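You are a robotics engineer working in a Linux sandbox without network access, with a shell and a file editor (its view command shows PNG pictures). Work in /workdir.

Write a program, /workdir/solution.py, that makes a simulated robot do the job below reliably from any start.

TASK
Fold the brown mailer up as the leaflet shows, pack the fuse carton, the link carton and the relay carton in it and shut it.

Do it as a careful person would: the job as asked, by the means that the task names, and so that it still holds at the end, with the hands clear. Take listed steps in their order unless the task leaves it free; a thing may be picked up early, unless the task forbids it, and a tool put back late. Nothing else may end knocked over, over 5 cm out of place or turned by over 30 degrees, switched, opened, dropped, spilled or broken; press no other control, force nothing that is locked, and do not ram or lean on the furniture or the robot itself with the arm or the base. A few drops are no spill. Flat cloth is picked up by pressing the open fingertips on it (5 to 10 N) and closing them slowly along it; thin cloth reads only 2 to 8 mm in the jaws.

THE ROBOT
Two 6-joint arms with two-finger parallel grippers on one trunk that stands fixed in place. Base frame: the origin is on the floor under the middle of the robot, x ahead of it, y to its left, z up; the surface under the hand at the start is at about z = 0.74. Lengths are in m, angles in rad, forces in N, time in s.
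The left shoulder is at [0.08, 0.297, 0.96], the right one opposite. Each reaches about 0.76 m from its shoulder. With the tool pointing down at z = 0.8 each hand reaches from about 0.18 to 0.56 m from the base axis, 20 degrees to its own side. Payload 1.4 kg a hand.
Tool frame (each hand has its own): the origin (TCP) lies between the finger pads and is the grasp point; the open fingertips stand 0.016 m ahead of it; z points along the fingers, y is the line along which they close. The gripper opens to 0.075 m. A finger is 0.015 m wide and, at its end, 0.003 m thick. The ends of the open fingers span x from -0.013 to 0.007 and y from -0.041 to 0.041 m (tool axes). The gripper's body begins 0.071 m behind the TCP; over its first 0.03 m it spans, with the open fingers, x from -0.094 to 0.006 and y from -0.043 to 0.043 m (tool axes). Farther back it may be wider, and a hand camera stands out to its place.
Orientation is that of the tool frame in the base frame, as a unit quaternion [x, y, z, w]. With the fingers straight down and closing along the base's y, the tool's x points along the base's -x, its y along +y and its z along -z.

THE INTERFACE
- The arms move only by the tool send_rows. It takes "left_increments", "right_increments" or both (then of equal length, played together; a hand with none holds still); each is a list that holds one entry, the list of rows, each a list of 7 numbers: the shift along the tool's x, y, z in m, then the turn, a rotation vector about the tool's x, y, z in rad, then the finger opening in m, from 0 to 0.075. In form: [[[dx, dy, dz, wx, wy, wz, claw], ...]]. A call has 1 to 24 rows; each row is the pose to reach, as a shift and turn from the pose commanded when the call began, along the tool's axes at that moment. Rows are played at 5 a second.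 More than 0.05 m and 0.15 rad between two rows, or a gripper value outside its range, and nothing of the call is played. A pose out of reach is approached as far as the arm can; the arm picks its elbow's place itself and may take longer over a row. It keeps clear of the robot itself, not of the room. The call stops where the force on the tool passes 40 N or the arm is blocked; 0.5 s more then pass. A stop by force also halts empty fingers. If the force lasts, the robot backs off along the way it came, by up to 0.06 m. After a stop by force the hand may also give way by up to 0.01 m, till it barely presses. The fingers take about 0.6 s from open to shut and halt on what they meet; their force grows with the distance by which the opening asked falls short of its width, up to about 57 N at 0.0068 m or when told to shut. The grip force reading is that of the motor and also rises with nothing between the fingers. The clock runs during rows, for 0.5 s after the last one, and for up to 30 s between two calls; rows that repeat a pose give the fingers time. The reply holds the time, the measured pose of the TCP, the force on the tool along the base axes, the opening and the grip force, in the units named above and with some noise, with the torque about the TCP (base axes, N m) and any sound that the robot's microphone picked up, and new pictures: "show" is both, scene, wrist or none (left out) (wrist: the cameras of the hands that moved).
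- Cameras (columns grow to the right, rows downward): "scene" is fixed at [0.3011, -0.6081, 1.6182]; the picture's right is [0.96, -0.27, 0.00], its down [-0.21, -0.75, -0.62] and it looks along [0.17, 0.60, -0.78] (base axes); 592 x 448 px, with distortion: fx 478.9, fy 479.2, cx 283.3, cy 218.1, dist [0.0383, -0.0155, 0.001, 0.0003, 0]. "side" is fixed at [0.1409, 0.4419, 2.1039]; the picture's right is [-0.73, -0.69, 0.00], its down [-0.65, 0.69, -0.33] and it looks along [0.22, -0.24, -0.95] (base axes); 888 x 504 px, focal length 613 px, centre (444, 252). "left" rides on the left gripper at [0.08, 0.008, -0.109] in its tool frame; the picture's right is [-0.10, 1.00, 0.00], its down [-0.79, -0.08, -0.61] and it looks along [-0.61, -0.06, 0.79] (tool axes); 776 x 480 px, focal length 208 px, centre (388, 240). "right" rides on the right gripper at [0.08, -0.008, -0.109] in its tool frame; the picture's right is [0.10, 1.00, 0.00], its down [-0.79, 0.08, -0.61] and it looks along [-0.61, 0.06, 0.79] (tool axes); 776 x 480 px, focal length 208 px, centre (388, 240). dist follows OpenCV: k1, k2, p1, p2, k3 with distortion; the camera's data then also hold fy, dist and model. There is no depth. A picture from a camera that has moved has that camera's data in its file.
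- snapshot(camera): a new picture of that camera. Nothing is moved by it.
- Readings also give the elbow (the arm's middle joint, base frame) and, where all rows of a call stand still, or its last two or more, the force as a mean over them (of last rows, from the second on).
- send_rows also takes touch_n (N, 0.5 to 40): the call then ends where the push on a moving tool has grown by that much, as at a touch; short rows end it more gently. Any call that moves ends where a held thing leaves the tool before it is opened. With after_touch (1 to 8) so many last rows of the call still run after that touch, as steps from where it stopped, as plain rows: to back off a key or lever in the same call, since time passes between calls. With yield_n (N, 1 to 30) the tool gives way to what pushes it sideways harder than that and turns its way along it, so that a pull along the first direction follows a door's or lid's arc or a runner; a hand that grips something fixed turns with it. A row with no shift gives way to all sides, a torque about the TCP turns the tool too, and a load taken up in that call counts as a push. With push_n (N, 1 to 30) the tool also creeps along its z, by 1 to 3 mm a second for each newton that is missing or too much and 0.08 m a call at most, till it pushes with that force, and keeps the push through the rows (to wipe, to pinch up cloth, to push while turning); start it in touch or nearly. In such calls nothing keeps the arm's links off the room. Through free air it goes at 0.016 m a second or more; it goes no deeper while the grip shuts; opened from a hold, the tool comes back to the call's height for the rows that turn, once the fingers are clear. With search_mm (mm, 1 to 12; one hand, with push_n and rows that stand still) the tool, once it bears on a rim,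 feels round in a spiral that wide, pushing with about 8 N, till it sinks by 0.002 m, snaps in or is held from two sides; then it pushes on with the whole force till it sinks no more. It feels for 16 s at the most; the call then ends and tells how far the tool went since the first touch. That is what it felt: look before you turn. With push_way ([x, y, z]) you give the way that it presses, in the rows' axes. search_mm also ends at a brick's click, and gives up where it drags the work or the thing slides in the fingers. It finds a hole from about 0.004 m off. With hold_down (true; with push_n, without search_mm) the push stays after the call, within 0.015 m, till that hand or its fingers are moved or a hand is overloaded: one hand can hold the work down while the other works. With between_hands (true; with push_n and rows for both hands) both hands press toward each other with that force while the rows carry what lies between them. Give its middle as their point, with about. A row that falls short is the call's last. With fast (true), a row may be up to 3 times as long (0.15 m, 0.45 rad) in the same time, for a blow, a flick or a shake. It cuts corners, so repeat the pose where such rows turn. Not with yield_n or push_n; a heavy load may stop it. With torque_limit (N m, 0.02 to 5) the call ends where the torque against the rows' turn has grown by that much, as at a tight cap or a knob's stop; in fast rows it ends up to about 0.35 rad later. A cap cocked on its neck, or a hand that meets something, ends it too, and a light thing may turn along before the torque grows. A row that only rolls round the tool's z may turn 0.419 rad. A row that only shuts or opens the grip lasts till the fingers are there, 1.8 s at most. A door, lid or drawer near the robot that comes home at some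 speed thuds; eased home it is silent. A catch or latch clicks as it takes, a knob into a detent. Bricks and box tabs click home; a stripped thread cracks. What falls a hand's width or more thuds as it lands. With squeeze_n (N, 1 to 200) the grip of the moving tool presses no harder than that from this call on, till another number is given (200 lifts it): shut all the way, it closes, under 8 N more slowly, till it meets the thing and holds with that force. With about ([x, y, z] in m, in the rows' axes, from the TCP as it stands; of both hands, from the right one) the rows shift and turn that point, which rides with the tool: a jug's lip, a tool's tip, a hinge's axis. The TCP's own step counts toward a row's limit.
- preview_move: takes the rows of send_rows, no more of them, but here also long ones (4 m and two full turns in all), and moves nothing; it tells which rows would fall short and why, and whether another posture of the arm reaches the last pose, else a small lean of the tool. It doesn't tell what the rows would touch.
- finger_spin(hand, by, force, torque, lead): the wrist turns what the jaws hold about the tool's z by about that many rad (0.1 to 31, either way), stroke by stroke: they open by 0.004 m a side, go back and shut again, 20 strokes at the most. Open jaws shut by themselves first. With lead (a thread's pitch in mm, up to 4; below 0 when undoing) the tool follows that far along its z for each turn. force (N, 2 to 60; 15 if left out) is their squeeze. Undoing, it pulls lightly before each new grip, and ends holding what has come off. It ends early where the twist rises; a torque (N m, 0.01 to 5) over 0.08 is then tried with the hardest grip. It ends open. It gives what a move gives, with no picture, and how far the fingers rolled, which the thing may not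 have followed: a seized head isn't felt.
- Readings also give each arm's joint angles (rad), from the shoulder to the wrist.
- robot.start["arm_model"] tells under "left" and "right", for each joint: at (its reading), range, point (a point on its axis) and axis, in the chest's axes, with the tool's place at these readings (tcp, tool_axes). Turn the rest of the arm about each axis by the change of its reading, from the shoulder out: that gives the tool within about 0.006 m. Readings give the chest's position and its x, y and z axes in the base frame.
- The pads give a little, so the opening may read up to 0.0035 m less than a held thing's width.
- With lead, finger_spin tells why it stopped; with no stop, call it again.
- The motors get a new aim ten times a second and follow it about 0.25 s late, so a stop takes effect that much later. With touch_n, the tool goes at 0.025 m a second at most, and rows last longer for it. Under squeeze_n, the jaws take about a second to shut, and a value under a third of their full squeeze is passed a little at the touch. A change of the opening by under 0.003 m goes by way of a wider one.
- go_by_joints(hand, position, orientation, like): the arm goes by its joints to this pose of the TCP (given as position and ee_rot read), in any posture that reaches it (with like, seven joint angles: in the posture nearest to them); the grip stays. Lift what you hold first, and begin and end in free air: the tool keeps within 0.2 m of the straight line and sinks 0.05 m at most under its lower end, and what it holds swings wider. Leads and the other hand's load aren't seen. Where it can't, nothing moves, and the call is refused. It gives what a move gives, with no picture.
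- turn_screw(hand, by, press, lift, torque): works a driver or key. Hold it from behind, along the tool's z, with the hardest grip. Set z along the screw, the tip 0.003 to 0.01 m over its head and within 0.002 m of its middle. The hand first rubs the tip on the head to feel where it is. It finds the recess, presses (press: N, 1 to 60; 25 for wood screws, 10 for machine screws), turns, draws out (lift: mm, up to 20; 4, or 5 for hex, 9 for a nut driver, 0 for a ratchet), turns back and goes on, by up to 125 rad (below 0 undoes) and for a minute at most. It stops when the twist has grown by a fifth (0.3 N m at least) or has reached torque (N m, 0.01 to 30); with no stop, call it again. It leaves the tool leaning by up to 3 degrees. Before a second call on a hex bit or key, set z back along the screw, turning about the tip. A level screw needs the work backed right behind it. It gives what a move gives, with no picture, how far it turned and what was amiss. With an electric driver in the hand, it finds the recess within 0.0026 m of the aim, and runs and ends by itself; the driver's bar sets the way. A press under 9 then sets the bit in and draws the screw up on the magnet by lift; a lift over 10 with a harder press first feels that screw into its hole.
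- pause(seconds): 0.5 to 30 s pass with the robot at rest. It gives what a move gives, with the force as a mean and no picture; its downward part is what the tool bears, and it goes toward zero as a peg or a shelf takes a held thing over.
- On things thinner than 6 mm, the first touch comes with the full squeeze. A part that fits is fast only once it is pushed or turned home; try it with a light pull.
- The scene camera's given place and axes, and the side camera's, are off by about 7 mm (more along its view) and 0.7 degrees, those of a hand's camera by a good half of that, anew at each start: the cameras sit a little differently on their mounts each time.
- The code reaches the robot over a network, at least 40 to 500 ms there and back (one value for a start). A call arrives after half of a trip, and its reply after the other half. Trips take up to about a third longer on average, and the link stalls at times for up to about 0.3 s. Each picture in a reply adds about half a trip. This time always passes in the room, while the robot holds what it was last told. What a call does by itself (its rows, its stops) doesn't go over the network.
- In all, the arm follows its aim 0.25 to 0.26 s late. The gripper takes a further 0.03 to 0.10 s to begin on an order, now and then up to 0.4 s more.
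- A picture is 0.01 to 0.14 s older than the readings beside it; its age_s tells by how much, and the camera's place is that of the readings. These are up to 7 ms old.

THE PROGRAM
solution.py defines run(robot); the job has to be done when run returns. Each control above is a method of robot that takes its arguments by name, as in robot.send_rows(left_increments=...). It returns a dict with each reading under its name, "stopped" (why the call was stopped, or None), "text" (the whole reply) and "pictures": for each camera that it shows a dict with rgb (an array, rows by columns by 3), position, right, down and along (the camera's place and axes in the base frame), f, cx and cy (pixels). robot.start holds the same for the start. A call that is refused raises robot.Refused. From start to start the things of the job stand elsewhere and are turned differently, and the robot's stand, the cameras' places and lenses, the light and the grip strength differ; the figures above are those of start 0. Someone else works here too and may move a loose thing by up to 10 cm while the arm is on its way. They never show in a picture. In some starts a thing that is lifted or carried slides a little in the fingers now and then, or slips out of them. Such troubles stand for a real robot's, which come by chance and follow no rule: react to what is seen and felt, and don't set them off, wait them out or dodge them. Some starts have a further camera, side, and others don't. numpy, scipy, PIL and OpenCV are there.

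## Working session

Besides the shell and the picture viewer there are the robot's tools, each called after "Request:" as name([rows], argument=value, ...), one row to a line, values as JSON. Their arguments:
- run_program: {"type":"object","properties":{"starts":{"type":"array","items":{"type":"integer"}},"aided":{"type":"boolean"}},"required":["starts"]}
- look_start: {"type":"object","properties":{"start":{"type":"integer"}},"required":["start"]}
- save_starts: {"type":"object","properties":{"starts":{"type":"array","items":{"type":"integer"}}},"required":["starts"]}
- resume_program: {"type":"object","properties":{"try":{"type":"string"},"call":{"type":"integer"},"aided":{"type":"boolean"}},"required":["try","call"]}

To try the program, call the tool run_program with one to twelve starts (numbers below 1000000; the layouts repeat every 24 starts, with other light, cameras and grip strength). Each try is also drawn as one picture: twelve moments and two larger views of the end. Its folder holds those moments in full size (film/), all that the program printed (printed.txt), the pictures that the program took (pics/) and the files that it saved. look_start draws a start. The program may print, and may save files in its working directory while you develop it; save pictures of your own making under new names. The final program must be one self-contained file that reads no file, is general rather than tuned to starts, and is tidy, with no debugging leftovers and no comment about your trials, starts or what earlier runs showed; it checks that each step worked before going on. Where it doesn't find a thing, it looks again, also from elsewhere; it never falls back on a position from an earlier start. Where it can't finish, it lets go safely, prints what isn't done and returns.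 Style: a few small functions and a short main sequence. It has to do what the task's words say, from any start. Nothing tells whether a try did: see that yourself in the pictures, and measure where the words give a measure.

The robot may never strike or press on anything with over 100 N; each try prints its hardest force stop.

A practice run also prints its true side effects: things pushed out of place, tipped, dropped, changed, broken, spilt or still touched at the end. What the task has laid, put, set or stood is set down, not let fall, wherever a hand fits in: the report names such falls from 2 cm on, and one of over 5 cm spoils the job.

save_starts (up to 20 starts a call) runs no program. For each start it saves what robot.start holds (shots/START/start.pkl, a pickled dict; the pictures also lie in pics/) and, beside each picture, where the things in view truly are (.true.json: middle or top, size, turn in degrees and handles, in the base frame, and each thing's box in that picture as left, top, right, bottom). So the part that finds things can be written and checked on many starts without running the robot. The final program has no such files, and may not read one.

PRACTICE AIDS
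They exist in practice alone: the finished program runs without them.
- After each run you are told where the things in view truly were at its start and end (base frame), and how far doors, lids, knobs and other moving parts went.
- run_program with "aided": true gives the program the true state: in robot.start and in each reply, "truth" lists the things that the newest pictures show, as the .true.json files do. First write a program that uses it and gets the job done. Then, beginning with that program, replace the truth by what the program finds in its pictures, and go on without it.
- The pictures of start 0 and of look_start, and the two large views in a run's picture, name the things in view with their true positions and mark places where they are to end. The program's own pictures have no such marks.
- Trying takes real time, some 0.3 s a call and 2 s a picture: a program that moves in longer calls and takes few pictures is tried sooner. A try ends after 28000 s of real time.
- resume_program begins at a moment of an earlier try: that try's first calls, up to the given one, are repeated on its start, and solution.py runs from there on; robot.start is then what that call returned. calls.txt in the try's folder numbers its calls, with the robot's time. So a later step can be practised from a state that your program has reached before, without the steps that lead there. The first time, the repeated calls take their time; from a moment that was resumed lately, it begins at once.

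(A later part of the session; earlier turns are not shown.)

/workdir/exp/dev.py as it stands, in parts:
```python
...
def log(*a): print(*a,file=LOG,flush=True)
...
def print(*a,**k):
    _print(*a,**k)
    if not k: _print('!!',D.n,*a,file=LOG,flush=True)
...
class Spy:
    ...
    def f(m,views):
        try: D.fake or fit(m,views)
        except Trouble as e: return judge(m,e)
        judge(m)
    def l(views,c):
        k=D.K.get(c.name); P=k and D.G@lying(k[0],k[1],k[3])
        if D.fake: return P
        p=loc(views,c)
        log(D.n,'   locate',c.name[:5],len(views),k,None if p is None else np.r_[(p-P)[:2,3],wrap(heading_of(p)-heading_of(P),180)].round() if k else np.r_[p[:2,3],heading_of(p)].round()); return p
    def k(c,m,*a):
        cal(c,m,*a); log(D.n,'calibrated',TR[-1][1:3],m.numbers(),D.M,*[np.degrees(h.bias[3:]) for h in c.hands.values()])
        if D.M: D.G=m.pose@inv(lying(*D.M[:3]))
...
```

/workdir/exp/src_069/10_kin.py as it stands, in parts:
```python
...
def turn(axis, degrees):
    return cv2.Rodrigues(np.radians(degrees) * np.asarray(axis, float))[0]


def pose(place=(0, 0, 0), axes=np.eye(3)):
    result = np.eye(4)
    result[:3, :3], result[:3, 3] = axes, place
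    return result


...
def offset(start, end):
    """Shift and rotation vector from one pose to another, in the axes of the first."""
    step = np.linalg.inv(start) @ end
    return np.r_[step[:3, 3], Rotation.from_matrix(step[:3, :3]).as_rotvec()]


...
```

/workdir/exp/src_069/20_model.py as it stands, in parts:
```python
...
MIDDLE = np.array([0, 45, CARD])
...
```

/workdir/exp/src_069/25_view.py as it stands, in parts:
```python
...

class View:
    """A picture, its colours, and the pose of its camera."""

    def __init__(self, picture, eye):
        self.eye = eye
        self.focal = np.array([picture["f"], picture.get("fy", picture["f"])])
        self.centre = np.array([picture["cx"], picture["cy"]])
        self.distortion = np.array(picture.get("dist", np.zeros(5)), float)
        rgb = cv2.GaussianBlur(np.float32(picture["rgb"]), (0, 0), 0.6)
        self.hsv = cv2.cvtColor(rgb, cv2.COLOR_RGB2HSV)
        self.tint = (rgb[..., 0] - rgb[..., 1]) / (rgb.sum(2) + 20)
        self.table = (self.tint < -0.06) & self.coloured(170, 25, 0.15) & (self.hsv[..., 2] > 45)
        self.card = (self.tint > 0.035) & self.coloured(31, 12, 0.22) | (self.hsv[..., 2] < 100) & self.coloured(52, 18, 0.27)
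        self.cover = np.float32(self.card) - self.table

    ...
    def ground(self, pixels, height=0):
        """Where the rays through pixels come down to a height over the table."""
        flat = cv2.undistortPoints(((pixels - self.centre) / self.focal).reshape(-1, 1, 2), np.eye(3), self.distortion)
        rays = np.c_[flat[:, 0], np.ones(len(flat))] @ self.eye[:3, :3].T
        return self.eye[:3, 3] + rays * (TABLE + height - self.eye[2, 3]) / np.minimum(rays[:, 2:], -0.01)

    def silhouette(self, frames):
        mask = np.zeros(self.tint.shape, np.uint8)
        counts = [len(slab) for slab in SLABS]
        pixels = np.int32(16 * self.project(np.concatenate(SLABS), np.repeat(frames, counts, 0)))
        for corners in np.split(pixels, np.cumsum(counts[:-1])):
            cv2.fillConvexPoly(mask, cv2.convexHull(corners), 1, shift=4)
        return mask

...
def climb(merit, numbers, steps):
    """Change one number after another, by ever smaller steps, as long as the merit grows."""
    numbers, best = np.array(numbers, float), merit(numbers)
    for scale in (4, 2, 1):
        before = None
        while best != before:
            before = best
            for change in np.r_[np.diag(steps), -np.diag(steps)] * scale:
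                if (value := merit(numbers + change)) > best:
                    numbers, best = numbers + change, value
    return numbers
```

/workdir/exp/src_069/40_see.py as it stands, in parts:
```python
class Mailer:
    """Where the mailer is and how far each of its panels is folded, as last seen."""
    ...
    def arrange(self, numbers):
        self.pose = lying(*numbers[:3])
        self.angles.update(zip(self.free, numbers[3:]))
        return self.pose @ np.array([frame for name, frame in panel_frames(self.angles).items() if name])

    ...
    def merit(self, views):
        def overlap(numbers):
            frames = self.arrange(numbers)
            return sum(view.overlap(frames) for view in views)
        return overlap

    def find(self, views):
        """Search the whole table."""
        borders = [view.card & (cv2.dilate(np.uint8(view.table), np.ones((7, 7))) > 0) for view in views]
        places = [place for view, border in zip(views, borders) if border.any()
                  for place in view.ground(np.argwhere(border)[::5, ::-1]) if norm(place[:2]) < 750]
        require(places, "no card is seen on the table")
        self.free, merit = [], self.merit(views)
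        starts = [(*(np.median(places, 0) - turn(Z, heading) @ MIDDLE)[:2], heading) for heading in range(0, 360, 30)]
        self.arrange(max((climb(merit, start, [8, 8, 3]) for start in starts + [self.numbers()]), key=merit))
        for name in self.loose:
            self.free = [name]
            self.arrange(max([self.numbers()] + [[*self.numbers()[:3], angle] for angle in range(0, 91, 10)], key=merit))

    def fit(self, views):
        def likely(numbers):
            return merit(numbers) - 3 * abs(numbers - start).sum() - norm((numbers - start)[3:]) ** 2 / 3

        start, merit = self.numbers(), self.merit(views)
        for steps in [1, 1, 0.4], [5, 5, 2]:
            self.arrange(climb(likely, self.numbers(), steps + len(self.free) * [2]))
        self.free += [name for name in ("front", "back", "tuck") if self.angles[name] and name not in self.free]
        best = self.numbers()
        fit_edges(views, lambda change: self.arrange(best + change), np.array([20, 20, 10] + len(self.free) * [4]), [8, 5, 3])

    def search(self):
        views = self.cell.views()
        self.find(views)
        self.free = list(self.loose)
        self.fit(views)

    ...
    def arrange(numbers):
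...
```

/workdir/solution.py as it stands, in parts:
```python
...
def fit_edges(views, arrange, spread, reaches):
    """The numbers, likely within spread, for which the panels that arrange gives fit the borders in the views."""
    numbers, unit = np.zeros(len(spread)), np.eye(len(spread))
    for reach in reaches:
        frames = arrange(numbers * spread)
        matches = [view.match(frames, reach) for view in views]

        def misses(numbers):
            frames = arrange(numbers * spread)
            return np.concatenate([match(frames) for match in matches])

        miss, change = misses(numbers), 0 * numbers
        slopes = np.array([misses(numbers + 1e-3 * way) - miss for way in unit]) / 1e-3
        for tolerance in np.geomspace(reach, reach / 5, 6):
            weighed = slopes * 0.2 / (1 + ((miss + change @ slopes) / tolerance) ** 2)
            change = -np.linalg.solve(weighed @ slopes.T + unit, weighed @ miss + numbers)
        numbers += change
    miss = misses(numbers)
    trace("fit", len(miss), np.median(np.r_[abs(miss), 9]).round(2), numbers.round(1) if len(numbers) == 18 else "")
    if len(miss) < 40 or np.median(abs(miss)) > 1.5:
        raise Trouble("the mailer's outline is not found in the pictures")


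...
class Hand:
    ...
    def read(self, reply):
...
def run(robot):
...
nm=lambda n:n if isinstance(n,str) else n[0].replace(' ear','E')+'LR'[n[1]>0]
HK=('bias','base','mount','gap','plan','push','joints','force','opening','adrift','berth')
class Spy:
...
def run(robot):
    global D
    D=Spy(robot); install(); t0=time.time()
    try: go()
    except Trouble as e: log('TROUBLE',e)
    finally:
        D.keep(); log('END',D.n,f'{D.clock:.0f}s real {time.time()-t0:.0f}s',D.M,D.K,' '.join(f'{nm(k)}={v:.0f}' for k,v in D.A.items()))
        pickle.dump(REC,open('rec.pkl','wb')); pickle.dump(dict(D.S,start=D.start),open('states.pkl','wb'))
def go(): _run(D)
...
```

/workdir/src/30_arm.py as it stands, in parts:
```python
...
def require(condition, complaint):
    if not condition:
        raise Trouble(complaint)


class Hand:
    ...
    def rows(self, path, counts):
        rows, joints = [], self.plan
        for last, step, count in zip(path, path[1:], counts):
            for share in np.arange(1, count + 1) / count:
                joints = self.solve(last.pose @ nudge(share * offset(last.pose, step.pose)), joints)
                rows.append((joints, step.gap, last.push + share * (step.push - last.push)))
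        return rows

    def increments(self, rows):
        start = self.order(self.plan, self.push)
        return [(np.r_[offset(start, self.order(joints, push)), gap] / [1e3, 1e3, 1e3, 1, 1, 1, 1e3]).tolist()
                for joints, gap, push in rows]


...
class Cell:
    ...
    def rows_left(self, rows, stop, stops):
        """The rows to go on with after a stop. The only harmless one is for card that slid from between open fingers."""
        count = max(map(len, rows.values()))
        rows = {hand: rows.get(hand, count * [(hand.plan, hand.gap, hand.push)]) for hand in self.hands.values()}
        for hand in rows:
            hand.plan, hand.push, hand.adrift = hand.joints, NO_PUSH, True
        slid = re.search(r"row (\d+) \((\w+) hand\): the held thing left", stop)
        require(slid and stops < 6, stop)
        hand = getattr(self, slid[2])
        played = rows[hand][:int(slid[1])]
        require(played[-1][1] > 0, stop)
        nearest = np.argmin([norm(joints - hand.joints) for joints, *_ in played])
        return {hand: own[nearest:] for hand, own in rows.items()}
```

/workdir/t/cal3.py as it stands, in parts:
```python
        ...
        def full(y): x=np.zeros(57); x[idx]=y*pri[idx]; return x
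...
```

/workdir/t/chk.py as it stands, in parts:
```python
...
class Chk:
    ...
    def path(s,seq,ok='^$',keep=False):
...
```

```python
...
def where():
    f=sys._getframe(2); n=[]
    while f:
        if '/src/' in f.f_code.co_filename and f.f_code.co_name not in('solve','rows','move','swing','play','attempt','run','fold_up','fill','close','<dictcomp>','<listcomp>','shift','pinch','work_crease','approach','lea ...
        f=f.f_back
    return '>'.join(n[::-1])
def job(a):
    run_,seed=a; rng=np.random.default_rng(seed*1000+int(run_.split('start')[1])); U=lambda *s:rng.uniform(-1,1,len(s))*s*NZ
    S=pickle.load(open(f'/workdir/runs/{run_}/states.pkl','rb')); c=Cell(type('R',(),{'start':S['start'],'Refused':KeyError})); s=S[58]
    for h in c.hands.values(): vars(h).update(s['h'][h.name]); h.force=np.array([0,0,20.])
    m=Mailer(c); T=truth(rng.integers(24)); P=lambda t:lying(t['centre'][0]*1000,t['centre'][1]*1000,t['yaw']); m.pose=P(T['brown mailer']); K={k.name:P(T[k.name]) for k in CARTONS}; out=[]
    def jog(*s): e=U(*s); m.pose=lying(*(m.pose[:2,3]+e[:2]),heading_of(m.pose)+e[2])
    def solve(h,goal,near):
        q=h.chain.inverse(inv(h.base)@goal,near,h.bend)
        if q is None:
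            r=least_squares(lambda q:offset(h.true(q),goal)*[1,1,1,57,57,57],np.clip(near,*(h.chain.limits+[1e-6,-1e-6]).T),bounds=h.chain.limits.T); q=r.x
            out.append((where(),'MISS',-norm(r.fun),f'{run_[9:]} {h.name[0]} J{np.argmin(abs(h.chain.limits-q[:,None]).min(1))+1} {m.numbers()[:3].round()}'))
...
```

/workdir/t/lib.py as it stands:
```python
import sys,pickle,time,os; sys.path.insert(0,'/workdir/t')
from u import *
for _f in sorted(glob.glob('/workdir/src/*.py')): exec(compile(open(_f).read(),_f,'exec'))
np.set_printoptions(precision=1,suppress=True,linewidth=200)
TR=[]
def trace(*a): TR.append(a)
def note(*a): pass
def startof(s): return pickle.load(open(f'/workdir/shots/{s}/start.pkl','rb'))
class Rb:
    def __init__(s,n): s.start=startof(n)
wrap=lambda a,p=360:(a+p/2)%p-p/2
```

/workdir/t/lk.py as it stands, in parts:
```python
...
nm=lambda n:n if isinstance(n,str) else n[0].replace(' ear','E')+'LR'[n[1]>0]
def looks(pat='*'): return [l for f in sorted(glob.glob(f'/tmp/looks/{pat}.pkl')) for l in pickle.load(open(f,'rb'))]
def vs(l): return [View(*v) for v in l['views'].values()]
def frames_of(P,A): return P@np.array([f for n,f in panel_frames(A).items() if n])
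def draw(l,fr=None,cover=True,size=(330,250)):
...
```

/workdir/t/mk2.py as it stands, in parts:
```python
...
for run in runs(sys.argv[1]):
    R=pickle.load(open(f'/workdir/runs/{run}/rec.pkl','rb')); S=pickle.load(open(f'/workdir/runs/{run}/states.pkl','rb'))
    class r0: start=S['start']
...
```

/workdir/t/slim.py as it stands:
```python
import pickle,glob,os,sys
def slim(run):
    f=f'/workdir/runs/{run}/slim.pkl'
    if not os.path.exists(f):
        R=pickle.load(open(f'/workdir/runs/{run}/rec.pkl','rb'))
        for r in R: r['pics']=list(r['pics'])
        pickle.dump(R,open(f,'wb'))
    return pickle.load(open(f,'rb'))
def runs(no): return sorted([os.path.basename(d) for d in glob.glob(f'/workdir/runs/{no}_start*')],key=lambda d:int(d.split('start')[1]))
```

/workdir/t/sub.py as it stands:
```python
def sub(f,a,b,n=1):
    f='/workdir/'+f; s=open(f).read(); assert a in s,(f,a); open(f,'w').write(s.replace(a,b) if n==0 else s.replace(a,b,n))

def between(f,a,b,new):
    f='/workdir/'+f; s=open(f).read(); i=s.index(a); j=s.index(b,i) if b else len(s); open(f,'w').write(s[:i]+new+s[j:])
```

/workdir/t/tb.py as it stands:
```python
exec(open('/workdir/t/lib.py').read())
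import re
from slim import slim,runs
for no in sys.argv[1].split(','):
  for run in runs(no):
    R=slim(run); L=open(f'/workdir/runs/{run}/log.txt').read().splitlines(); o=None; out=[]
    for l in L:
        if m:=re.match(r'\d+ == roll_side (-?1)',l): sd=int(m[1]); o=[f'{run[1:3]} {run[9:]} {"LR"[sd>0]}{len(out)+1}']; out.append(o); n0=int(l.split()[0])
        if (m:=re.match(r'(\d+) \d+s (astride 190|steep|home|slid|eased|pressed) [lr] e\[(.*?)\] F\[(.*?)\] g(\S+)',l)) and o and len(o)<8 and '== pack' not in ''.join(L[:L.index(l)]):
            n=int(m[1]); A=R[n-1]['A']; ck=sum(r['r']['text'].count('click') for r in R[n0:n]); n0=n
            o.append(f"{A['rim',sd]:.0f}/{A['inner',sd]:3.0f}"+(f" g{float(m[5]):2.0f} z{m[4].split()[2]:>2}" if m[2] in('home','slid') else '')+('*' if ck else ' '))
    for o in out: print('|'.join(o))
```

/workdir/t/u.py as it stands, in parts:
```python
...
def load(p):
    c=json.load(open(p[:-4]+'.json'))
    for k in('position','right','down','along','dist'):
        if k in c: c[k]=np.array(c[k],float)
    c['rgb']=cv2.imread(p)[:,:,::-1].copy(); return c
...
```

Request:
save_starts(starts=[48,49,50,51,52,53,54,55,56,57,58,59])

```text
shots/48: start.pkl, pics/000_scene.true.json, pics/000_right.true.json, pics/000_left.true.json, pics/000_side.true.json
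shots/49: start.pkl, pics/000_scene.true.json, pics/000_right.true.json, pics/000_left.true.json, pics/000_side.true.json
shots/50: start.pkl, pics/000_scene.true.json, pics/000_right.true.json, pics/000_left.true.json, pics/000_side.true.json
shots/51: start.pkl, pics/000_scene.true.json, pics/000_right.true.json, pics/000_left.true.json, pics/000_side.true.json
shots/52: start.pkl, pics/000_scene.true.json, pics/000_right.true.json, pics/000_left.true.json, pics/000_side.true.json
shots/53: start.pkl, pics/000_scene.true.json, pics/000_right.true.json, pics/000_left.true.json, pics/000_side.true.json
shots/54: start.pkl, pics/000_scene.true.json, pics/000_right.true.json, pics/000_left.true.json, pics/000_side.true.json
shots/55: start.pkl, pics/000_scene.true.json, pics/000_right.true.json, pics/000_left.true.json, pics/000_side.true.json
shots/56: start.pkl, pics/000_scene.true.json, pics/000_right.true.json, pics/000_left.true.json, pics/000_side.true.json
shots/57: start.pkl, pics/000_scene.true.json, pics/000_right.true.json, pics/000_left.true.json, pics/000_side.true.json
shots/58: start.pkl, pics/000_scene.true.json, pics/000_right.true.json, pics/000_left.true.json, pics/000_side.true.json
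shots/59: start.pkl, pics/000_scene.true.json, pics/000_right.true.json, pics/000_left.true.json, pics/000_side.true.json
```

```bash
cd /workdir && grep -h -B1 -A2 "home . e.* g[12]\.[0-9] " runs/072_start51/log.txt runs/069_start4[07]/log.txt | cut -c1-140; echo; grep -h -A14 "astride 190" runs/072_start52/log.txt | head -14 | cut -c1-130; grep -h -A11 "astride 190" runs/072_start59/log.txt | tail -12 | cut -c1-130; python3 t/tb.py 065,066 | awk -F'|' '{print $1"|"$3"|"$4"|"$5"|"$7"|"$8}' | grep -v '\*'
```

```text
  # 375 {'heard': 'click, click', 'stopped in row 12 (right hand)': 'the held thing left the tool; the commanded pose is now the measured on
376 949s home l e[-1 -1 -3] F[-2 -2 17] g2.4  innerR=98 rimR=82 frontER=90
377 951s slid r e[1 1 4] F[1 -1 7] g9.4  
378 952s eased r e[1 0 1] F[-1 1 0] g13.4  innerR=97
--
  # 350 {'stopped in row 4 (right hand)': 'the held thing left the tool; the commanded pose is now the measured one'} stopped in row 4 (righ
351 779s home l e[-1 1 -2] F[0 1 5] g2.1 (424, 2, -90, 0) innerR=110 rimR=70 outerR=90 front=83 back=87 lid=3
352 781s slid r e[-1 1 5] F[0 -2 8] g9.1  innerR=109 rimR=71
353 782s eased r e[1 1 2] F[0 0 3] g13.4  innerR=108 rimR=70
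--
  # 358 {'stopped in row 11 (right hand)': 'the held thing left the tool; the commanded pose is now the measured one'} stopped in row 11 (ri
359 798s home l e[0 0 -2] F[2 2 6] g2.1 (422, 0, -90, 0) innerR=110 frontER=90 outerR=90 front=83
360 800s slid r e[0 0 3] F[0 -1 7] g9.4  innerR=109 rimR=72
361 801s eased r e[0 -1 0] F[0 -1 1] g13.0  
--
  # 356 {'stopped in row 12 (right hand)': 'the held thing left the tool; the commanded pose is now the measured one'} stopped in row 12 (ri
357 717s home l e[-1 1 -1] F[-2 -1 5] g2.0 (415, -3, -89, 0) front=84 rimR=80 innerR=100
  # 358 {'heard': 'click, click'} 
358 718s slid r e[1 0 2] F[3 -3 6] g9.3  rimR=80

313 706s astride 190 r e[-1 2 5] F[2 2 2] g54.0  innerR=11 rimR=79
314 709s steep r e[-2 5 3] F[1 -2 2] g25.7 (432, -1, -90, 0) innerR=68 rimR=92 outerR=89 frontER=90 front=84
315 712s home r e[-3 5 5] F[2 -4 10] g10.2  innerR=109 rimR=70 front=83
316 714s slid r e[-3 6 7] F[1 -1 11] g10.2  outerR=90
317 715s eased r e[-1 2 1] F[0 0 1] g13.0  
319 720s pressed r e[3 -2 -8] F[-4 1 15] g42.4  backER=89 innerR=78 rimR=53 outerR=84 frontER=88
  # 320 {'stopped in row 7 (right hand)': 'the held thing left the tool; the commanded pose is now the measured one'} stopped in r
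321 726s steep l e[-1 1 -2] F[-2 -2 4] g2.1 (431, -3, -90, 0) innerR=91 rimR=70 outerR=88 front=84
322 729s home r e[1 -1 1] F[1 -3 6] g9.2 (430, -4, -90, 0) tuck=5 innerR=110 outerR=90 frontER=90
  # 323 {'stopped in row 4 (right hand)': 'the held thing left the tool; the commanded pose is now the measured one'} stopped in r
  # 324 {'stopped in row 2 (right hand)': 'the held thing left the tool; the commanded pose is now the measured one'} stopped in r
325 734s slid l e[0 1 -2] F[0 2 7] g2.1 (429, -4, -90, 0) innerR=103 rimR=77
326 735s eased r e[1 0 0] F[-2 1 0] g13.6  
  # 327 {'heard': 'click, click'} 
359 844s astride 190 l e[1 3 1] F[-2 1 2] g54.2  rimL=86 innerL=9
360 847s steep l e[2 6 4] F[-1 1 6] g25.4  rimL=99 innerL=60
361 850s home l e[8 5 5] F[-5 -1 9] g21.9  frontEL=90 outerL=89 rimL=94 innerL=69
362 852s slid l e[8 5 8] F[-5 -6 22] g21.5  rimL=92 innerL=71
363 854s eased l e[6 5 9] F[-5 -4 24] g20.2 (426, 2, -90, 0) rimL=88 innerL=76
365 859s pressed l e[-4 0 -9] F[3 0 17] g42.6  outerL=85 rimL=67 backEL=89 innerL=64
366 864s steep l e[1 1 1] F[-1 -1 2] g26.0  outerL=89 rimL=85 innerL=76
  # 367 {'stopped in row 12 (left hand)': 'the held thing left the tool; the commanded pose is now the measured one'} stopped in r
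368 869s home l e[1 -1 0] F[-1 -2 4] g9.1  outerL=90 rimL=79 innerL=101
  # 369 {'heard': 'click, click'} 
369 870s slid l e[0 0 2] F[0 -2 8] g9.1  rimL=81 innerL=100
370 872s eased l e[0 0 -1] F[1 0 0] g13.2  innerL=98
65 16 L2|99/ 60 |93/ 70 g22 z11 |90/ 74 g21 z21 |66/ 65 |85/ 77 
65 17 L1|92/ 70 |76/104 g 9 z-1 |78/102 g 9 z 4 |80/ 99 |82/ 97 
65 21 L2|99/ 60 |94/ 68 g22 z12 |93/ 70 g22 z23 |66/ 64 |82/ 79 
66 27 R2|99/ 60 |94/ 69 g22 z10 |92/ 71 g22 z22 |71/ 61 |88/ 73 
66 28 R1|91/ 71 |68/111 g 2 z 6 |70/110 g10 z 0 |56/ 76 |68/ 91 
66 30 L2|99/ 60 |95/ 67 g22 z12 |94/ 69 g22 z22 |68/ 63 |84/ 76 
66 35 R1|90/ 71 |69/111 g 9 z 4 |70/111 g 9 z14 |55/ 77 |69/ 92 
66 35 L2|99/ 59 |96/ 66 g22 z12 |95/ 68 g22 z23 |70/ 61 |86/ 75 
```

```bash
cd /workdir && cat > t/replay.py <<'EOF'
# rebuild states.pkl of a run by feeding its recorded replies to the same solution (dev only)
import sys,pickle,os,shutil
run_=sys.argv[1]; no=int(run_.split('start')[1]); d=f'/tmp/rp_start{no}'; os.makedirs(d,exist_ok=True); os.chdir(d)
REC0=pickle.load(open(f'/workdir/runs/{run_}/rec.pkl','rb'))
class Rp:
    class Refused(Exception): pass
    def __init__(s): s.start=pickle.load(open(f'/workdir/shots/{no}/start.pkl','rb')); s.i=0
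    def __getattr__(s,name):
        def call(**k):
            if s.i>=len(REC0) or REC0[s.i]['call']!=name: raise SystemExit(f'diverged {s.i} of {len(REC0)}')
            r=REC0[s.i]; s.i+=1; D.A.update(r['A']); D.M=r['M']; D.K.update(r['K']); return dict(r['r'],pictures=r['pictures'])
        return call
exec(open('/workdir/exp/solution_072.py').read().replace(",'berth')",")").replace("pickle.dump(REC,open('rec.pkl','wb'));",""))
try: run(Rp())
finally: shutil.copy('states.pkl',f'/workdir/runs/{run_}/states.pkl')
EOF
cp solution.py exp/solution_072.py; cp -r src exp/src_072; nproc; time python3 t/replay.py 072_start54; diff <(grep look runs/072_start54/log.txt | cut -c1-50) <(grep look /tmp/rp_start54/log.txt| cut -c1-50) | head -8; grep "look\|calib" runs/072_start54/log.txt | head -20 | cut -c1-110; cat t/mk2.py t/lk.py t/lo.py | cut -c1-260
```

```text
2
1,25d0
< 115    look 453 0.31 [-1. -1. -0.]   
< 124    look 552 0.34 [-0. -2. -1.]   
< 133    look 455 0.77 [-1. -1. -1.]   
< 141    look 461 0.79 [-2. -1. -1.]   
< 146    look 307 0.13 [-1. -2. -1.]   
< 159    look 303 0.31 [-1. -1. -1.]   
< 163    look 306 0.29 [-0. -1. -1.]   
57 calibrated (3634, np.float64(0.33)) [ 485.7   98.6 -146.9] (479, 99, -147, 0) [-3.8 -1.3  3.1] [-0.7 -0.8  
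115    look 453 0.31 [-1. -1. -0.]   
124    look 552 0.34 [-0. -2. -1.]   
133    look 455 0.77 [-1. -1. -1.]   
141    look 461 0.79 [-2. -1. -1.]   
146    look 307 0.13 [-1. -2. -1.]   
159    look 303 0.31 [-1. -1. -1.]   
163    look 306 0.29 [-0. -1. -1.]   
176    look 306 0.26 [ 0. -1. -1.]   
191    look 454 0.4 [ 1. -1. -0.]   
196    look 334 0.46 [ 1. -1. -0.] tuck+3  
209    look 334 0.37 [ 0. -1. -0.]   
231    look 529 0.43 [ 2. -0. -1.]   
235    look 229 0.48 [ -0. -16.  -1.] front+13 back+17 tuck+40 BAD 
239    look 131 0.65 [ -1. -21.  -6.] front+29 back+19 tuck+40 BAD 
249    look 497 0.34 [-1. -0.  0.] front+24 tuck+22 BAD 
253    look 344 0.33 [-1. -0. -0.]   
263    look 420 0.41 [-1. -1. -0.] tuck+5 backEL+4  
268    look 518 0.48 [ 1. -1. -0.]   
278    look 423 0.36 [ 0.  0. -0.] front-4 frontEL-4  
# extracts all looks of a run: /tmp/looks/RUN_S.pkl
exec(open('/workdir/t/lib.py').read())
import re
from slim import runs
os.makedirs('/tmp/looks',exist_ok=True)
for run in runs(sys.argv[1]):
    R=pickle.load(open(f'/workdir/runs/{run}/rec.pkl','rb')); S=pickle.load(open(f'/workdir/runs/{run}/states.pkl','rb'))
    class r0: start=S['start']
    cell=Cell(r0); out=[]; stage=''; prev=''
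    for l in open(f'/workdir/runs/{run}/log.txt'):
        if ' == ' in l: stage=' '.join(l.split()[2:-1]); prev=''
        if m:=re.match(r'\d+ \d+s (\w+)',l): prev=m[1]
        if l.startswith('!!'): prev='!!'
        if m:=re.match(r'(\d+)    look',l):
            n=int(m[1]); s=S[n-1]
            for h in cell.hands.values(): vars(h).update(s['h'][h.name])
            eyes={'scene':s['scene'],**{h.name:h.at@h.mount for h in cell.hands.values()}}
            views={}; i=n-1
            while R[i]['call']=='snapshot':
                for c,p in R[i]['pics'].items(): views[c]=(p,eyes[c])
                i-=1
            r=R[n-1]; out.append(dict(run=run[9:]+'  ',n=n,stage=stage,prev=prev,views=dict(list(views.items())[::-1]),before=s['m'],after=S[n]['m'],P=s['d']['G']@lying(*r['M'][:3]) if r['M'] else S[n]['m']['pose'],A=r['A'] or S[n]['m']['angles'],hands={h.name
    pickle.dump(out,open(f'/tmp/looks/{run}.pkl','wb')); print(run,len(out),end='; ')
exec(open('/workdir/t/lib.py').read())
nm=lambda n:n if isinstance(n,str) else n[0].replace(' ear','E')+'LR'[n[1]>0]
def looks(pat='*'): return [l for f in sorted(glob.glob(f'/tmp/looks/{pat}.pkl')) for l in pickle.load(open(f,'rb'))]
def vs(l): return [View(*v) for v in l['views'].values()]
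def frames_of(P,A): return P@np.array([f for n,f in panel_frames(A).items() if n])
def draw(l,fr=None,cover=True,size=(330,250)):
    out=[]; fr=frames_of(l['P'],l['A']) if fr is None else fr
    for (p,_),v in zip(l['views'].values(),vs(l)):
        s=v.silhouette(fr); im=np.ascontiguousarray(p['rgb'][...,::-1]).copy(); c=np.uint8(np.dstack([128+127*v.cover]*3))
        ys,xs=np.nonzero(s); cx,cy=(xs.min()+xs.max())//2,(ys.min()+ys.max())//2; r=max(np.ptp(xs)/size[0],np.ptp(ys)/size[1])*.65
        for i in([im,c] if cover else [im]):
            Mx=np.array([[1/(2*r),0,size[0]/2-cx/(2*r)],[0,1/(2*r),size[1]/2-cy/(2*r)]]); i=cv2.warpAffine(i,Mx,size)
            cv2.drawContours(i,cv2.findContours(cv2.warpAffine(s,Mx,size),cv2.RETR_LIST,cv2.CHAIN_APPROX_NONE)[0],-1,(0,0,255),1); cv2.putText(i,f"{l['run'][:3]} {l['n']}",(2,12),0,.45,(0,255,255),1); out.append(i)
    return out
exec(open('/workdir/t/lk.py').read())
from multiprocessing import Pool
import copy
TR=[]
def trace(*a): TR.append(a)
def job(a):
    pat,loose,amp=a; rng=np.random.default_rng(int(pat[9:])); out=[]; carry_={}; first=True
    for l in looks(pat):
        if l['before']['loose']!=['lid']: continue
        m=Mailer(None); vars(m).update(copy.deepcopy(l['before'])); V=vs(l)
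        m.cell=type('C',(),{'views':lambda *a:V})()
        if l['stage'].startswith('shut') and first: first=False; carry_={k:v for k,v in carry_.items() if k=='back'}
        m.angles.update(carry_); u=rng.uniform(0,7); m.pose=m.pose@pose(amp*np.r_[np.cos(u),np.sin(u),0],turn(Z,rng.uniform(-1,1)*amp/5))
        ex={n:(97 if n[0]=='wing' else 84 if len(l['after']['free'])==2 else 90) for n in l['after']['free'] if n!='lid' or 'tuck' in l['after']['free']}
        try: m.look(expect=ex)
        except Trouble: pass
        carry_={k:m.angles[k] for k in ('front','back','lid','tuck')}
        e=offset(l['P'],m.pose); F,G=panel_frames(m.angles),panel_frames(l['A'])
        d=lambda n,p:norm(carry(m.pose@F[n],p)-carry(l['P']@G[n],p))
        out.append((pat[9:],l['n'],l['stage'][:9],TR[-1][2],norm(e[:2]),abs(np.degrees(e[5])),max(d('lid',(s*92,192,0)) for s in(1,-1)),d('tuck',(-56,273,0)),m.angles['back']-l['A']['back'],m.angles['lid']-l['A']['lid'],m.angles['tuck']-l['A']['tuck'],m.angles
    return out
if __name__=='__main__':
    pats=[os.path.basename(f)[:-4] for f in glob.glob('/tmp/looks/066*')]
    for amp,loose in product((0,60),(['lid'],)):
        R=sum(Pool(2).map(job,[(p,loose,amp) for p in pats]),[]); A=np.array([r[3:] for r in R])
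        print(amp,loose,len(R),(A[:,1]>9).sum()); print(' rms',np.sqrt((A**2).mean(0)).round(2),' 95%',np.percentile(abs(A),95,axis=0).round(1),' max',abs(A).max(0).round(1))
        for r in [max(R,key=lambda r:abs(r[i])) for i in(3,4,6,7,11)]: print('   ',r[:3],np.round(r[3:],1))Traceback (most recent call last):
  File "/workdir/t/replay.py", line 13, in <module>
    exec(open('/workdir/exp/solution_072.py').read().replace(",'berth')",")").replace("pickle.dump(REC,open('rec.pkl','wb'));",""))
    ~~~~^^^^^^^^^^^^^^^^^^^^^^^^^^^^^^^^^^^^^^^^^^^^^^^^^^^^^^^^^^^^^^^^^^^^^^^^^^^^^^^^^^^^^^^^^^^^^^^^^^^^^^^^^^^^^^^^^^^^^^^^^^^
  File "<string>", line 1408
    pickle.dump(dict(D.S,start=D.start),open('states.pkl','wb'))
IndentationError: unexpected indent

real	0m0.258s
user	0m0.246s
sys	0m0.098s
grep: /tmp/rp_start54/log.txt: No such file or directory
```

```bash
cd /workdir && sed -i "s/'wb'));\",\"\"/'wb')); \",\"\"/" t/replay.py; time python3 t/replay.py 072_start54 2>&1 | tail -3; diff <(grep look runs/072_start54/log.txt | cut -c1-50) <(grep look /tmp/rp_start54/log.txt| cut -c1-50) | head -8
```

```text
    r=REC0[s.i]; s.i+=1; D.A.update(r['A']); D.M=r['M']; D.K.update(r['K']); return dict(r['r'],pictures=r['pictures'])
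                                                                                                         ~^^^^^^^^^^^^
KeyError: 'pictures'
1,25d0
< 115    look 453 0.31 [-1. -1. -0.]   
< 124    look 552 0.34 [-0. -2. -1.]   
< 133    look 455 0.77 [-1. -1. -1.]   
< 141    look 461 0.79 [-2. -1. -1.]   
< 146    look 307 0.13 [-1. -2. -1.]   
< 159    look 303 0.31 [-1. -1. -1.]   
< 163    look 306 0.29 [-0. -1. -1.]   
real	0m0.533s
user	0m0.638s
sys	0m0.090s
```

```bash
cd /workdir && sed -i "s/pictures=r\['pictures'\]/pictures=r['pics']/" t/replay.py; time python3 t/replay.py 072_start54 2>&1 | tail -3; diff <(grep look runs/072_start54/log.txt | cut -c1-50) <(grep look /tmp/rp_start54/log.txt| cut -c1-50) | head -8
(for n in 48 49 50 51 52 53 55 56 57 58 59; do echo $n; done | xargs -P2 -I{} sh -c 'python3 t/replay.py 072_start{} 2>&1 | tail -1 | cut -c1-60'); python3 t/mk2.py 072 2>&1 | tail -3
```

```text
fold_ear: the left hand cannot reach [470. -42. 853.]
fold_ear: the left hand cannot reach [461. -42. 850.]
Stopped, as fold_ear keeps going wrong. Not done: folding the mailer up, packing the cartons, shutting the mailer.
Stopped, as roll_side keeps going wrong. Not done: folding t
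Stopped, as shut keeps going wrong. Not done: shutting the m
diverged 568 of 593
The mailer is folded, packed and shut.
diverged 578 of 604
The mailer is folded, packed and shut.
diverged 588 of 612
The mailer is folded, packed and shut.
diverged 552 of 576
The mailer is folded, packed and shut.
The mailer is folded, packed and shut.
    n=int(m[1]); s=S[n-1]
                   ~^^^^^
KeyError: 578
real	0m18.459s
user	0m19.020s
sys	0m0.291s
```

```bash
cd /workdir && python3 - <<'EOF'
import sys; sys.path.insert(0,'t')
from sub import *
sub('t/replay.py',"        def call(**k):\n","        def call(**k):\n            if any(norm(v[0][0][3:6])>.15 or norm(v[0][0][:3])>.05 for a,v in k.items() if 'increm' in a): raise s.Refused('row 1')\n")
EOF
(for n in 50 52 55 57; do echo $n; done | xargs -P2 -I{} sh -c 'python3 t/replay.py 072_start{} 2>&1 | tail -1 | cut -c1-60'); python3 t/mk2.py 072 2>&1 | tail -3 | cut -c1-300
cat > /tmp/v.py <<'EOF'
exec(open('/workdir/t/lk.py').read())
L=[l for l in looks('072_start54') if l['n'] in(235,301)]
cv2.imwrite('/workdir/v/a.jpg',np.vstack([np.hstack(draw(l,size=(300,230))) for l in L]))
EOF
python3 /tmp/v.py
```

```text
Stopped, as shut keeps going wrong. Not done: shutting the m
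Stopped, as shut keeps going wrong. Not done: shutting the m
Stopped, as shut keeps going wrong. Not done: shutting the m
Stopped, as shut keeps going wrong. Not done: shutting the m
072_start48 43; 072_start49 49; 072_start50 45; 072_start51 43; 072_start52 44; 072_start53 44; 072_start54 25; 072_start55 45; 072_start56 45; 072_start57 43; 072_start58 46; 072_start59 42; 
```

View /workdir/v/a.jpg

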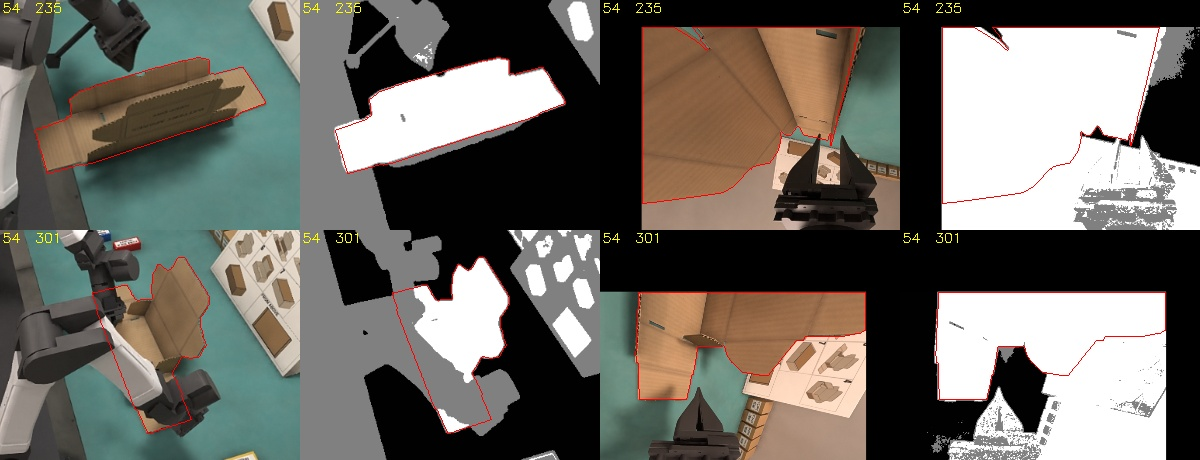

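```bash
cd /workdir && cat > /tmp/c.py <<'EOF'
exec(open('/workdir/t/lk.py').read())
from multiprocessing import Pool
def job(f):
    o=[]
    for l in pickle.load(open(f,'rb'))[::2]:
        fr=frames_of(l['P'],l['A'])
        for (c,(p,_)),v in zip(l['views'].items(),vs(l)):
            rgb=np.float32(p['rgb']); s=cv2.erode(v.silhouette(fr),np.ones((5,5)))>0
            ch=lambda m:np.log(np.r_[rgb[m].mean(0)[[0,2]]]/rgb[m].mean(0)[1]) if m.sum()>200 else np.full(2,np.nan)
            g=np.zeros(s.shape,bool)
            if c!='scene': g[440:,340:440]=1
            o.append((int(f.split('start')[1][:-4]),['scene','left','right'].index(c),*ch(v.table),*ch(s&v.card),*ch(g),v.table.sum(),rgb[g].mean() if g.any() else np.nan))
    return o
if __name__=='__main__':
    A=np.array(sum(Pool(2).map(job,sorted(glob.glob('/tmp/looks/0*'))),[])); np.save('/tmp/col.npy',A)
    np.set_printoptions(precision=3)
    for c in range(3):
        B=A[A[:,1]==c]; M=np.array([np.nanmean(B[B[:,0]==s],0) for s in np.unique(B[:,0])]); W=np.array([np.nanstd(B[B[:,0]==s],0) for s in np.unique(B[:,0])])
        print(c,'mean',M.mean(0)[2:8],'between',M.std(0)[2:8],'within',W.mean(0)[2:8],'min table px',B[:,8].min(),'dark',np.nanmin(B[:,9]))
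        print('   card-table',(M[:,4:6]-M[:,2:4]).std(0),'card-finger',(M[:,4:6]-M[:,6:8]).std(0),'table-finger',(M[:,2:4]-M[:,6:8]).std(0),'range',M[:,2:8].min(0),M[:,2:8].max(0)); print('   54',M[M[:,0]==54][0,2:8])
EOF
python3 -W ignore /tmp/c.py
```

```text
0 mean [-0.428 -0.04   0.184 -0.319    nan    nan] between [0.029 0.032 0.029 0.036   nan   nan] within [0.001 0.001 0.013 0.03    nan   nan] min table px 40393.0 dark nan
   card-table [0.014 0.014] card-finger [nan nan] table-finger [nan nan] range [-0.501 -0.097  0.117 -0.393    nan    nan] [-0.341  0.025  0.262 -0.254    nan    nan]
   54 [-0.391 -0.051  0.211 -0.306    nan    nan]
1 mean [-0.431 -0.04   0.182 -0.322 -0.009 -0.046] between [0.032 0.033 0.03  0.04  0.052 0.056] within [0.007 0.002 0.019 0.036 0.05  0.02 ] min table px 13292.0 dark 14.477250099182129
   card-table [0.014 0.016] card-finger [0.028 0.025] table-finger [0.027 0.027] range [-0.503 -0.1    0.12  -0.403 -0.148 -0.157] [-0.379  0.05   0.246 -0.237  0.089  0.099]
   54 [-0.404 -0.032  0.201 -0.287  0.037 -0.048]
2 mean [-0.421 -0.048  0.188 -0.323  0.004 -0.046] between [0.036 0.034 0.035 0.04  0.053 0.054] within [0.006 0.004 0.017 0.029 0.037 0.023] min table px 8968.0 dark 16.077999114990234
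   card-table [0.011 0.014] card-finger [0.025 0.022] table-finger [0.023 0.025] range [-0.498 -0.111  0.137 -0.393 -0.075 -0.143] [-0.275  0.031  0.327 -0.228  0.197  0.067]
   54 [-0.275 -0.111  0.327 -0.369  0.197 -0.136]
```

```bash
cd /workdir && cat > /tmp/e.py <<'EOF'
import sys; sys.path.insert(0,'/workdir/t')
from sub import *
f='src/25_view.py'
sub(f,'''class View:
''','''def balanced(rgb):
    """Take a camera's colour cast out of its picture, going by the green table."""
    green = rgb[(rgb[..., 0] < 0.83 * rgb[..., 1]) & (rgb[..., 1] > 45)]
    return rgb * np.float32([0.652, 1, 0.958]) / np.median(green / green[:, 1:2], 0) if len(green) > 3000 else rgb


class View:
''')
sub(f,'rgb = cv2.GaussianBlur(np.float32(picture["rgb"]), (0, 0), 0.6)','rgb = balanced(cv2.GaussianBlur(np.float32(picture["rgb"]), (0, 0), 0.6))')
sub(f,'"""Change one number after another, by ever smaller steps, as long as the merit grows."""\n    numbers, best = np.array(numbers, float), merit(numbers)\n',
 '"""Change the first numbers one after another, by ever smaller steps, as long as the merit grows."""\n    best, changes = merit(numbers), np.diag(steps) @ np.eye(len(steps), len(numbers))\n')
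sub(f,'np.r_[np.diag(steps), -np.diag(steps)] * scale','np.r_[changes, -changes] * scale')
f='src/40_see.py'
between(f,'    def find(self','    def fit(self','''    def find(self, views):
        """Search the whole table. Once its walls are up, the mailer is taken not to have turned right round."""
        def refolded(numbers):
            for pick in np.eye(len(numbers))[3:]:
                numbers = max([numbers] + [np.where(pick, angle, numbers) for angle in range(0, 91, 10)], key=merit)
            return climb(merit, numbers, [2, 2, 1] + len(self.free) * [2])

        borders = [view.card & (cv2.dilate(np.uint8(view.table), np.ones((7, 7))) > 0) for view in views]
        places = [place for view, border in zip(views, borders) if border.any()
                  for place in view.ground(np.argwhere(border)[::5, ::-1]) if norm(place[:2]) < 750]
        require(places, "no card is seen on the table")
        self.free, merit = list(self.loose), self.merit(views)
        last = self.numbers()
        starts = [np.r_[(np.median(places, 0) - turn(Z, heading) @ MIDDLE)[:2], heading, last[3:]]
                  for heading in last[2] + np.arange(-60, 90 if self.loose else 300, 30)]
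        best = max((climb(merit, start, [8, 8, 3]) for start in starts + [last]), key=merit)
        self.arrange(max(refolded(last), refolded(best), key=merit))

''')
sub(f,'''        self.find(views)
        self.free = list(self.loose)
''','''        self.find(views)
''')
f='src/30_arm.py'
sub(f,'''        return {hand: own[nearest:] for hand, own in rows.items()}''','''        return {hand: hand.lead_in(*own[nearest]) + own[nearest:] for hand, own in rows.items()}''')
sub(f,'''    def increments(self, rows):''','''    def lead_in(self, joints, gap, push):
        return [(self.plan + share * (joints - self.plan), gap, share * push) for share in (0.25, 0.5, 0.75)]

    def increments(self, rows):''')
EOF
python3 /tmp/e.py; grep -A70 "== shut" runs/072_start49/log.txt | grep -v "lead (4\|lead (50\| left " | cut -c1-130 | head -40
cat > t/ls.py <<'EOF'
# offline test of search() on all three-view looks, with stale pose/angles
exec(open('/workdir/t/lk.py').read())
from multiprocessing import Pool
import copy
def job(f):
    rng=np.random.default_rng(len(f)+int(f.split('start')[1][:-4])); out=[]
    for l in pickle.load(open(f,'rb')):
        if len(l['views'])<3 or not l['before']['loose']: continue
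        V=vs(l)
        for amp in 0,90:
            m=Mailer(None); vars(m).update(copy.deepcopy(l['before'])); m.cell=type('C',(),{'views':lambda *a:V})(); m.angles.update({k:v for k,v in l['A'].items() if m.angles[k] or k=='back'})
            if l['stage'].startswith('shut'): m.loose=['lid','tuck']; m.angles.update(lid=-6,tuck=58)
            u=rng.uniform(0,7); m.pose=l['P']@pose(amp*np.r_[np.cos(u),np.sin(u),0],turn(Z,rng.uniform(-1,1)*amp/3)); ok=1
            try: m.search()
            except Trouble: ok=0
            e=offset(l['P'],m.pose); ea={nm(n):round(m.angles[n]-l['A'][n]) for n in m.free}
            out.append((f[11:-4],l['n'],l['stage'][:9],amp,ok,round(norm(e[:2])),round(np.degrees(e[5])),ea))
    return out
if __name__=='__main__':
    R=sum(Pool(2).map(job,sorted(glob.glob(f'/tmp/looks/{sys.argv[1]}*'))),[]); B=[r for r in R if not r[4] or r[5]>5 or abs(r[6])>2 or max(map(abs,r[7].values()))>12]
    print(len(R),len(B)); [print(*r) for r in B[:30]]
EOF
time python3 -W ignore t/ls.py 072
```

```text
552 == shut -1 1061s
558    look 707 0.55 [-1.  0.  0.]   
562 1078s holds r e[3 1 -8] F[3 -1 20] g11.3 (429, 1, -87, 0) frontER=91 backER=91
566    look 571 0.48 [ 2. -1. -0.]   
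569 1088s upright l e[-1 2 0] F[-3 -3 4] g2.0  lid=6 tuck=3
570 1092s tuck bent l e[0 0 2] F[-5 -4 6] g2.0 (431, 2, -88, 0) lid=-24 tuck=105
576    look 576 0.45 [ 3. -1.  1.] tuck+5  
581 1113s lead (53, 36, 28) l e[1 13 5] F[0 -1 2] g74.8  lid=39
582 1114s lead (71, 37, 44) l e[2 24 14] F[-4 -3 12] g74.8  lid=44 tuck=57
583 1116s lead (82, 36, 20) l e[3 33 21] F[-7 -3 15] g74.9  back=91 tuck=66
!! 583 shut: the tuck flap has caught on something
595    look 286 1.05 [   1.   25. -162.] lid-5 back-10 tuck+8 BAD 
!! 595 shut: the right hand cannot reach [331. 192. 864.]
601    look 875 0.62 [ 1. -1.  1.]   
605    look 411 0.54 [-1. -0.  0.]   
609 1148s holds r e[2 -1 -6] F[5 -1 18] g9.5 (375, 24, -84, 0) wingL=88 lid=17 tuck=50
613    look 603 0.43 [ 2. -0.  1.] tuck-3  
616 1160s upright l e[-2 -5 -8] F[3 1 2] g2.0 (376, 25, -84, 0) lid=5 tuck=42
617 1164s tuck bent l e[0 0 4] F[1 -2 4] g2.0  back=85 lid=-19 tuck=101
623    look 425 0.39 [ 2. -1.  1.] lid-3 tuck+8  
628 1184s lead (53, 36, 28) l e[2 11 5] F[-2 -1 2] g75.0  
629 1186s lead (71, 37, 44) l e[3 23 14] F[-5 -2 11] g75.0  lid=44 tuck=60
630 1187s lead (82, 36, 20) l e[4 31 20] F[-9 -4 17] g75.1  tuck=69
!! 630 shut: the tuck flap has caught on something
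645    look 631 0.39 [ 2. -2. -0.]   
!! 645 shut: the right hand cannot reach [561.  54. 864.]
!! 647 Stopped, as shut keeps going wrong. Not done: shutting the mailer.
END 647 1210s real 4115s (422, 158, -39, 0) {'fuse carton': (383, 195, 757, -131, 0), 'link carton': (456, 132, 755, -130, 0), 're
102 10
072_start50 579 shut -1 0 1 1 -1 {'lid': -1, 'tuck': 14, 'front': -1, 'back': 1}
072_start50 585 shut -1 0 1 1 -1 {'lid': 0, 'tuck': 20, 'front': 0, 'back': 1}
072_start50 591 shut -1 90 1 1 -1 {'lid': 0, 'tuck': 14, 'front': 0, 'back': 1}
072_start51 604 shut -1 90 1 2 0 {'lid': 17, 'tuck': -13, 'front': -1, 'back': 0}
072_start52 590 shut -1 0 1 2 -1 {'lid': 16, 'tuck': -7, 'front': -1, 'back': -1}
072_start52 590 shut -1 90 1 2 -1 {'lid': 15, 'tuck': -15, 'front': -1, 'back': -1}
072_start52 596 shut -1 0 1 2 0 {'lid': 15, 'tuck': -15, 'front': -1, 'back': -1}
072_start52 602 shut -1 0 1 2 0 {'lid': 16, 'tuck': -7, 'front': -1, 'back': -1}
072_start52 602 shut -1 90 1 2 0 {'lid': 16, 'tuck': -15, 'front': -1, 'back': -1}
072_start54 325 fold_ear  90 1 2 0 {'front': 13, 'tuck': 1, 'back': 0}
real	0m34.453s
user	1m5.483s
sys	0m0.478s
```

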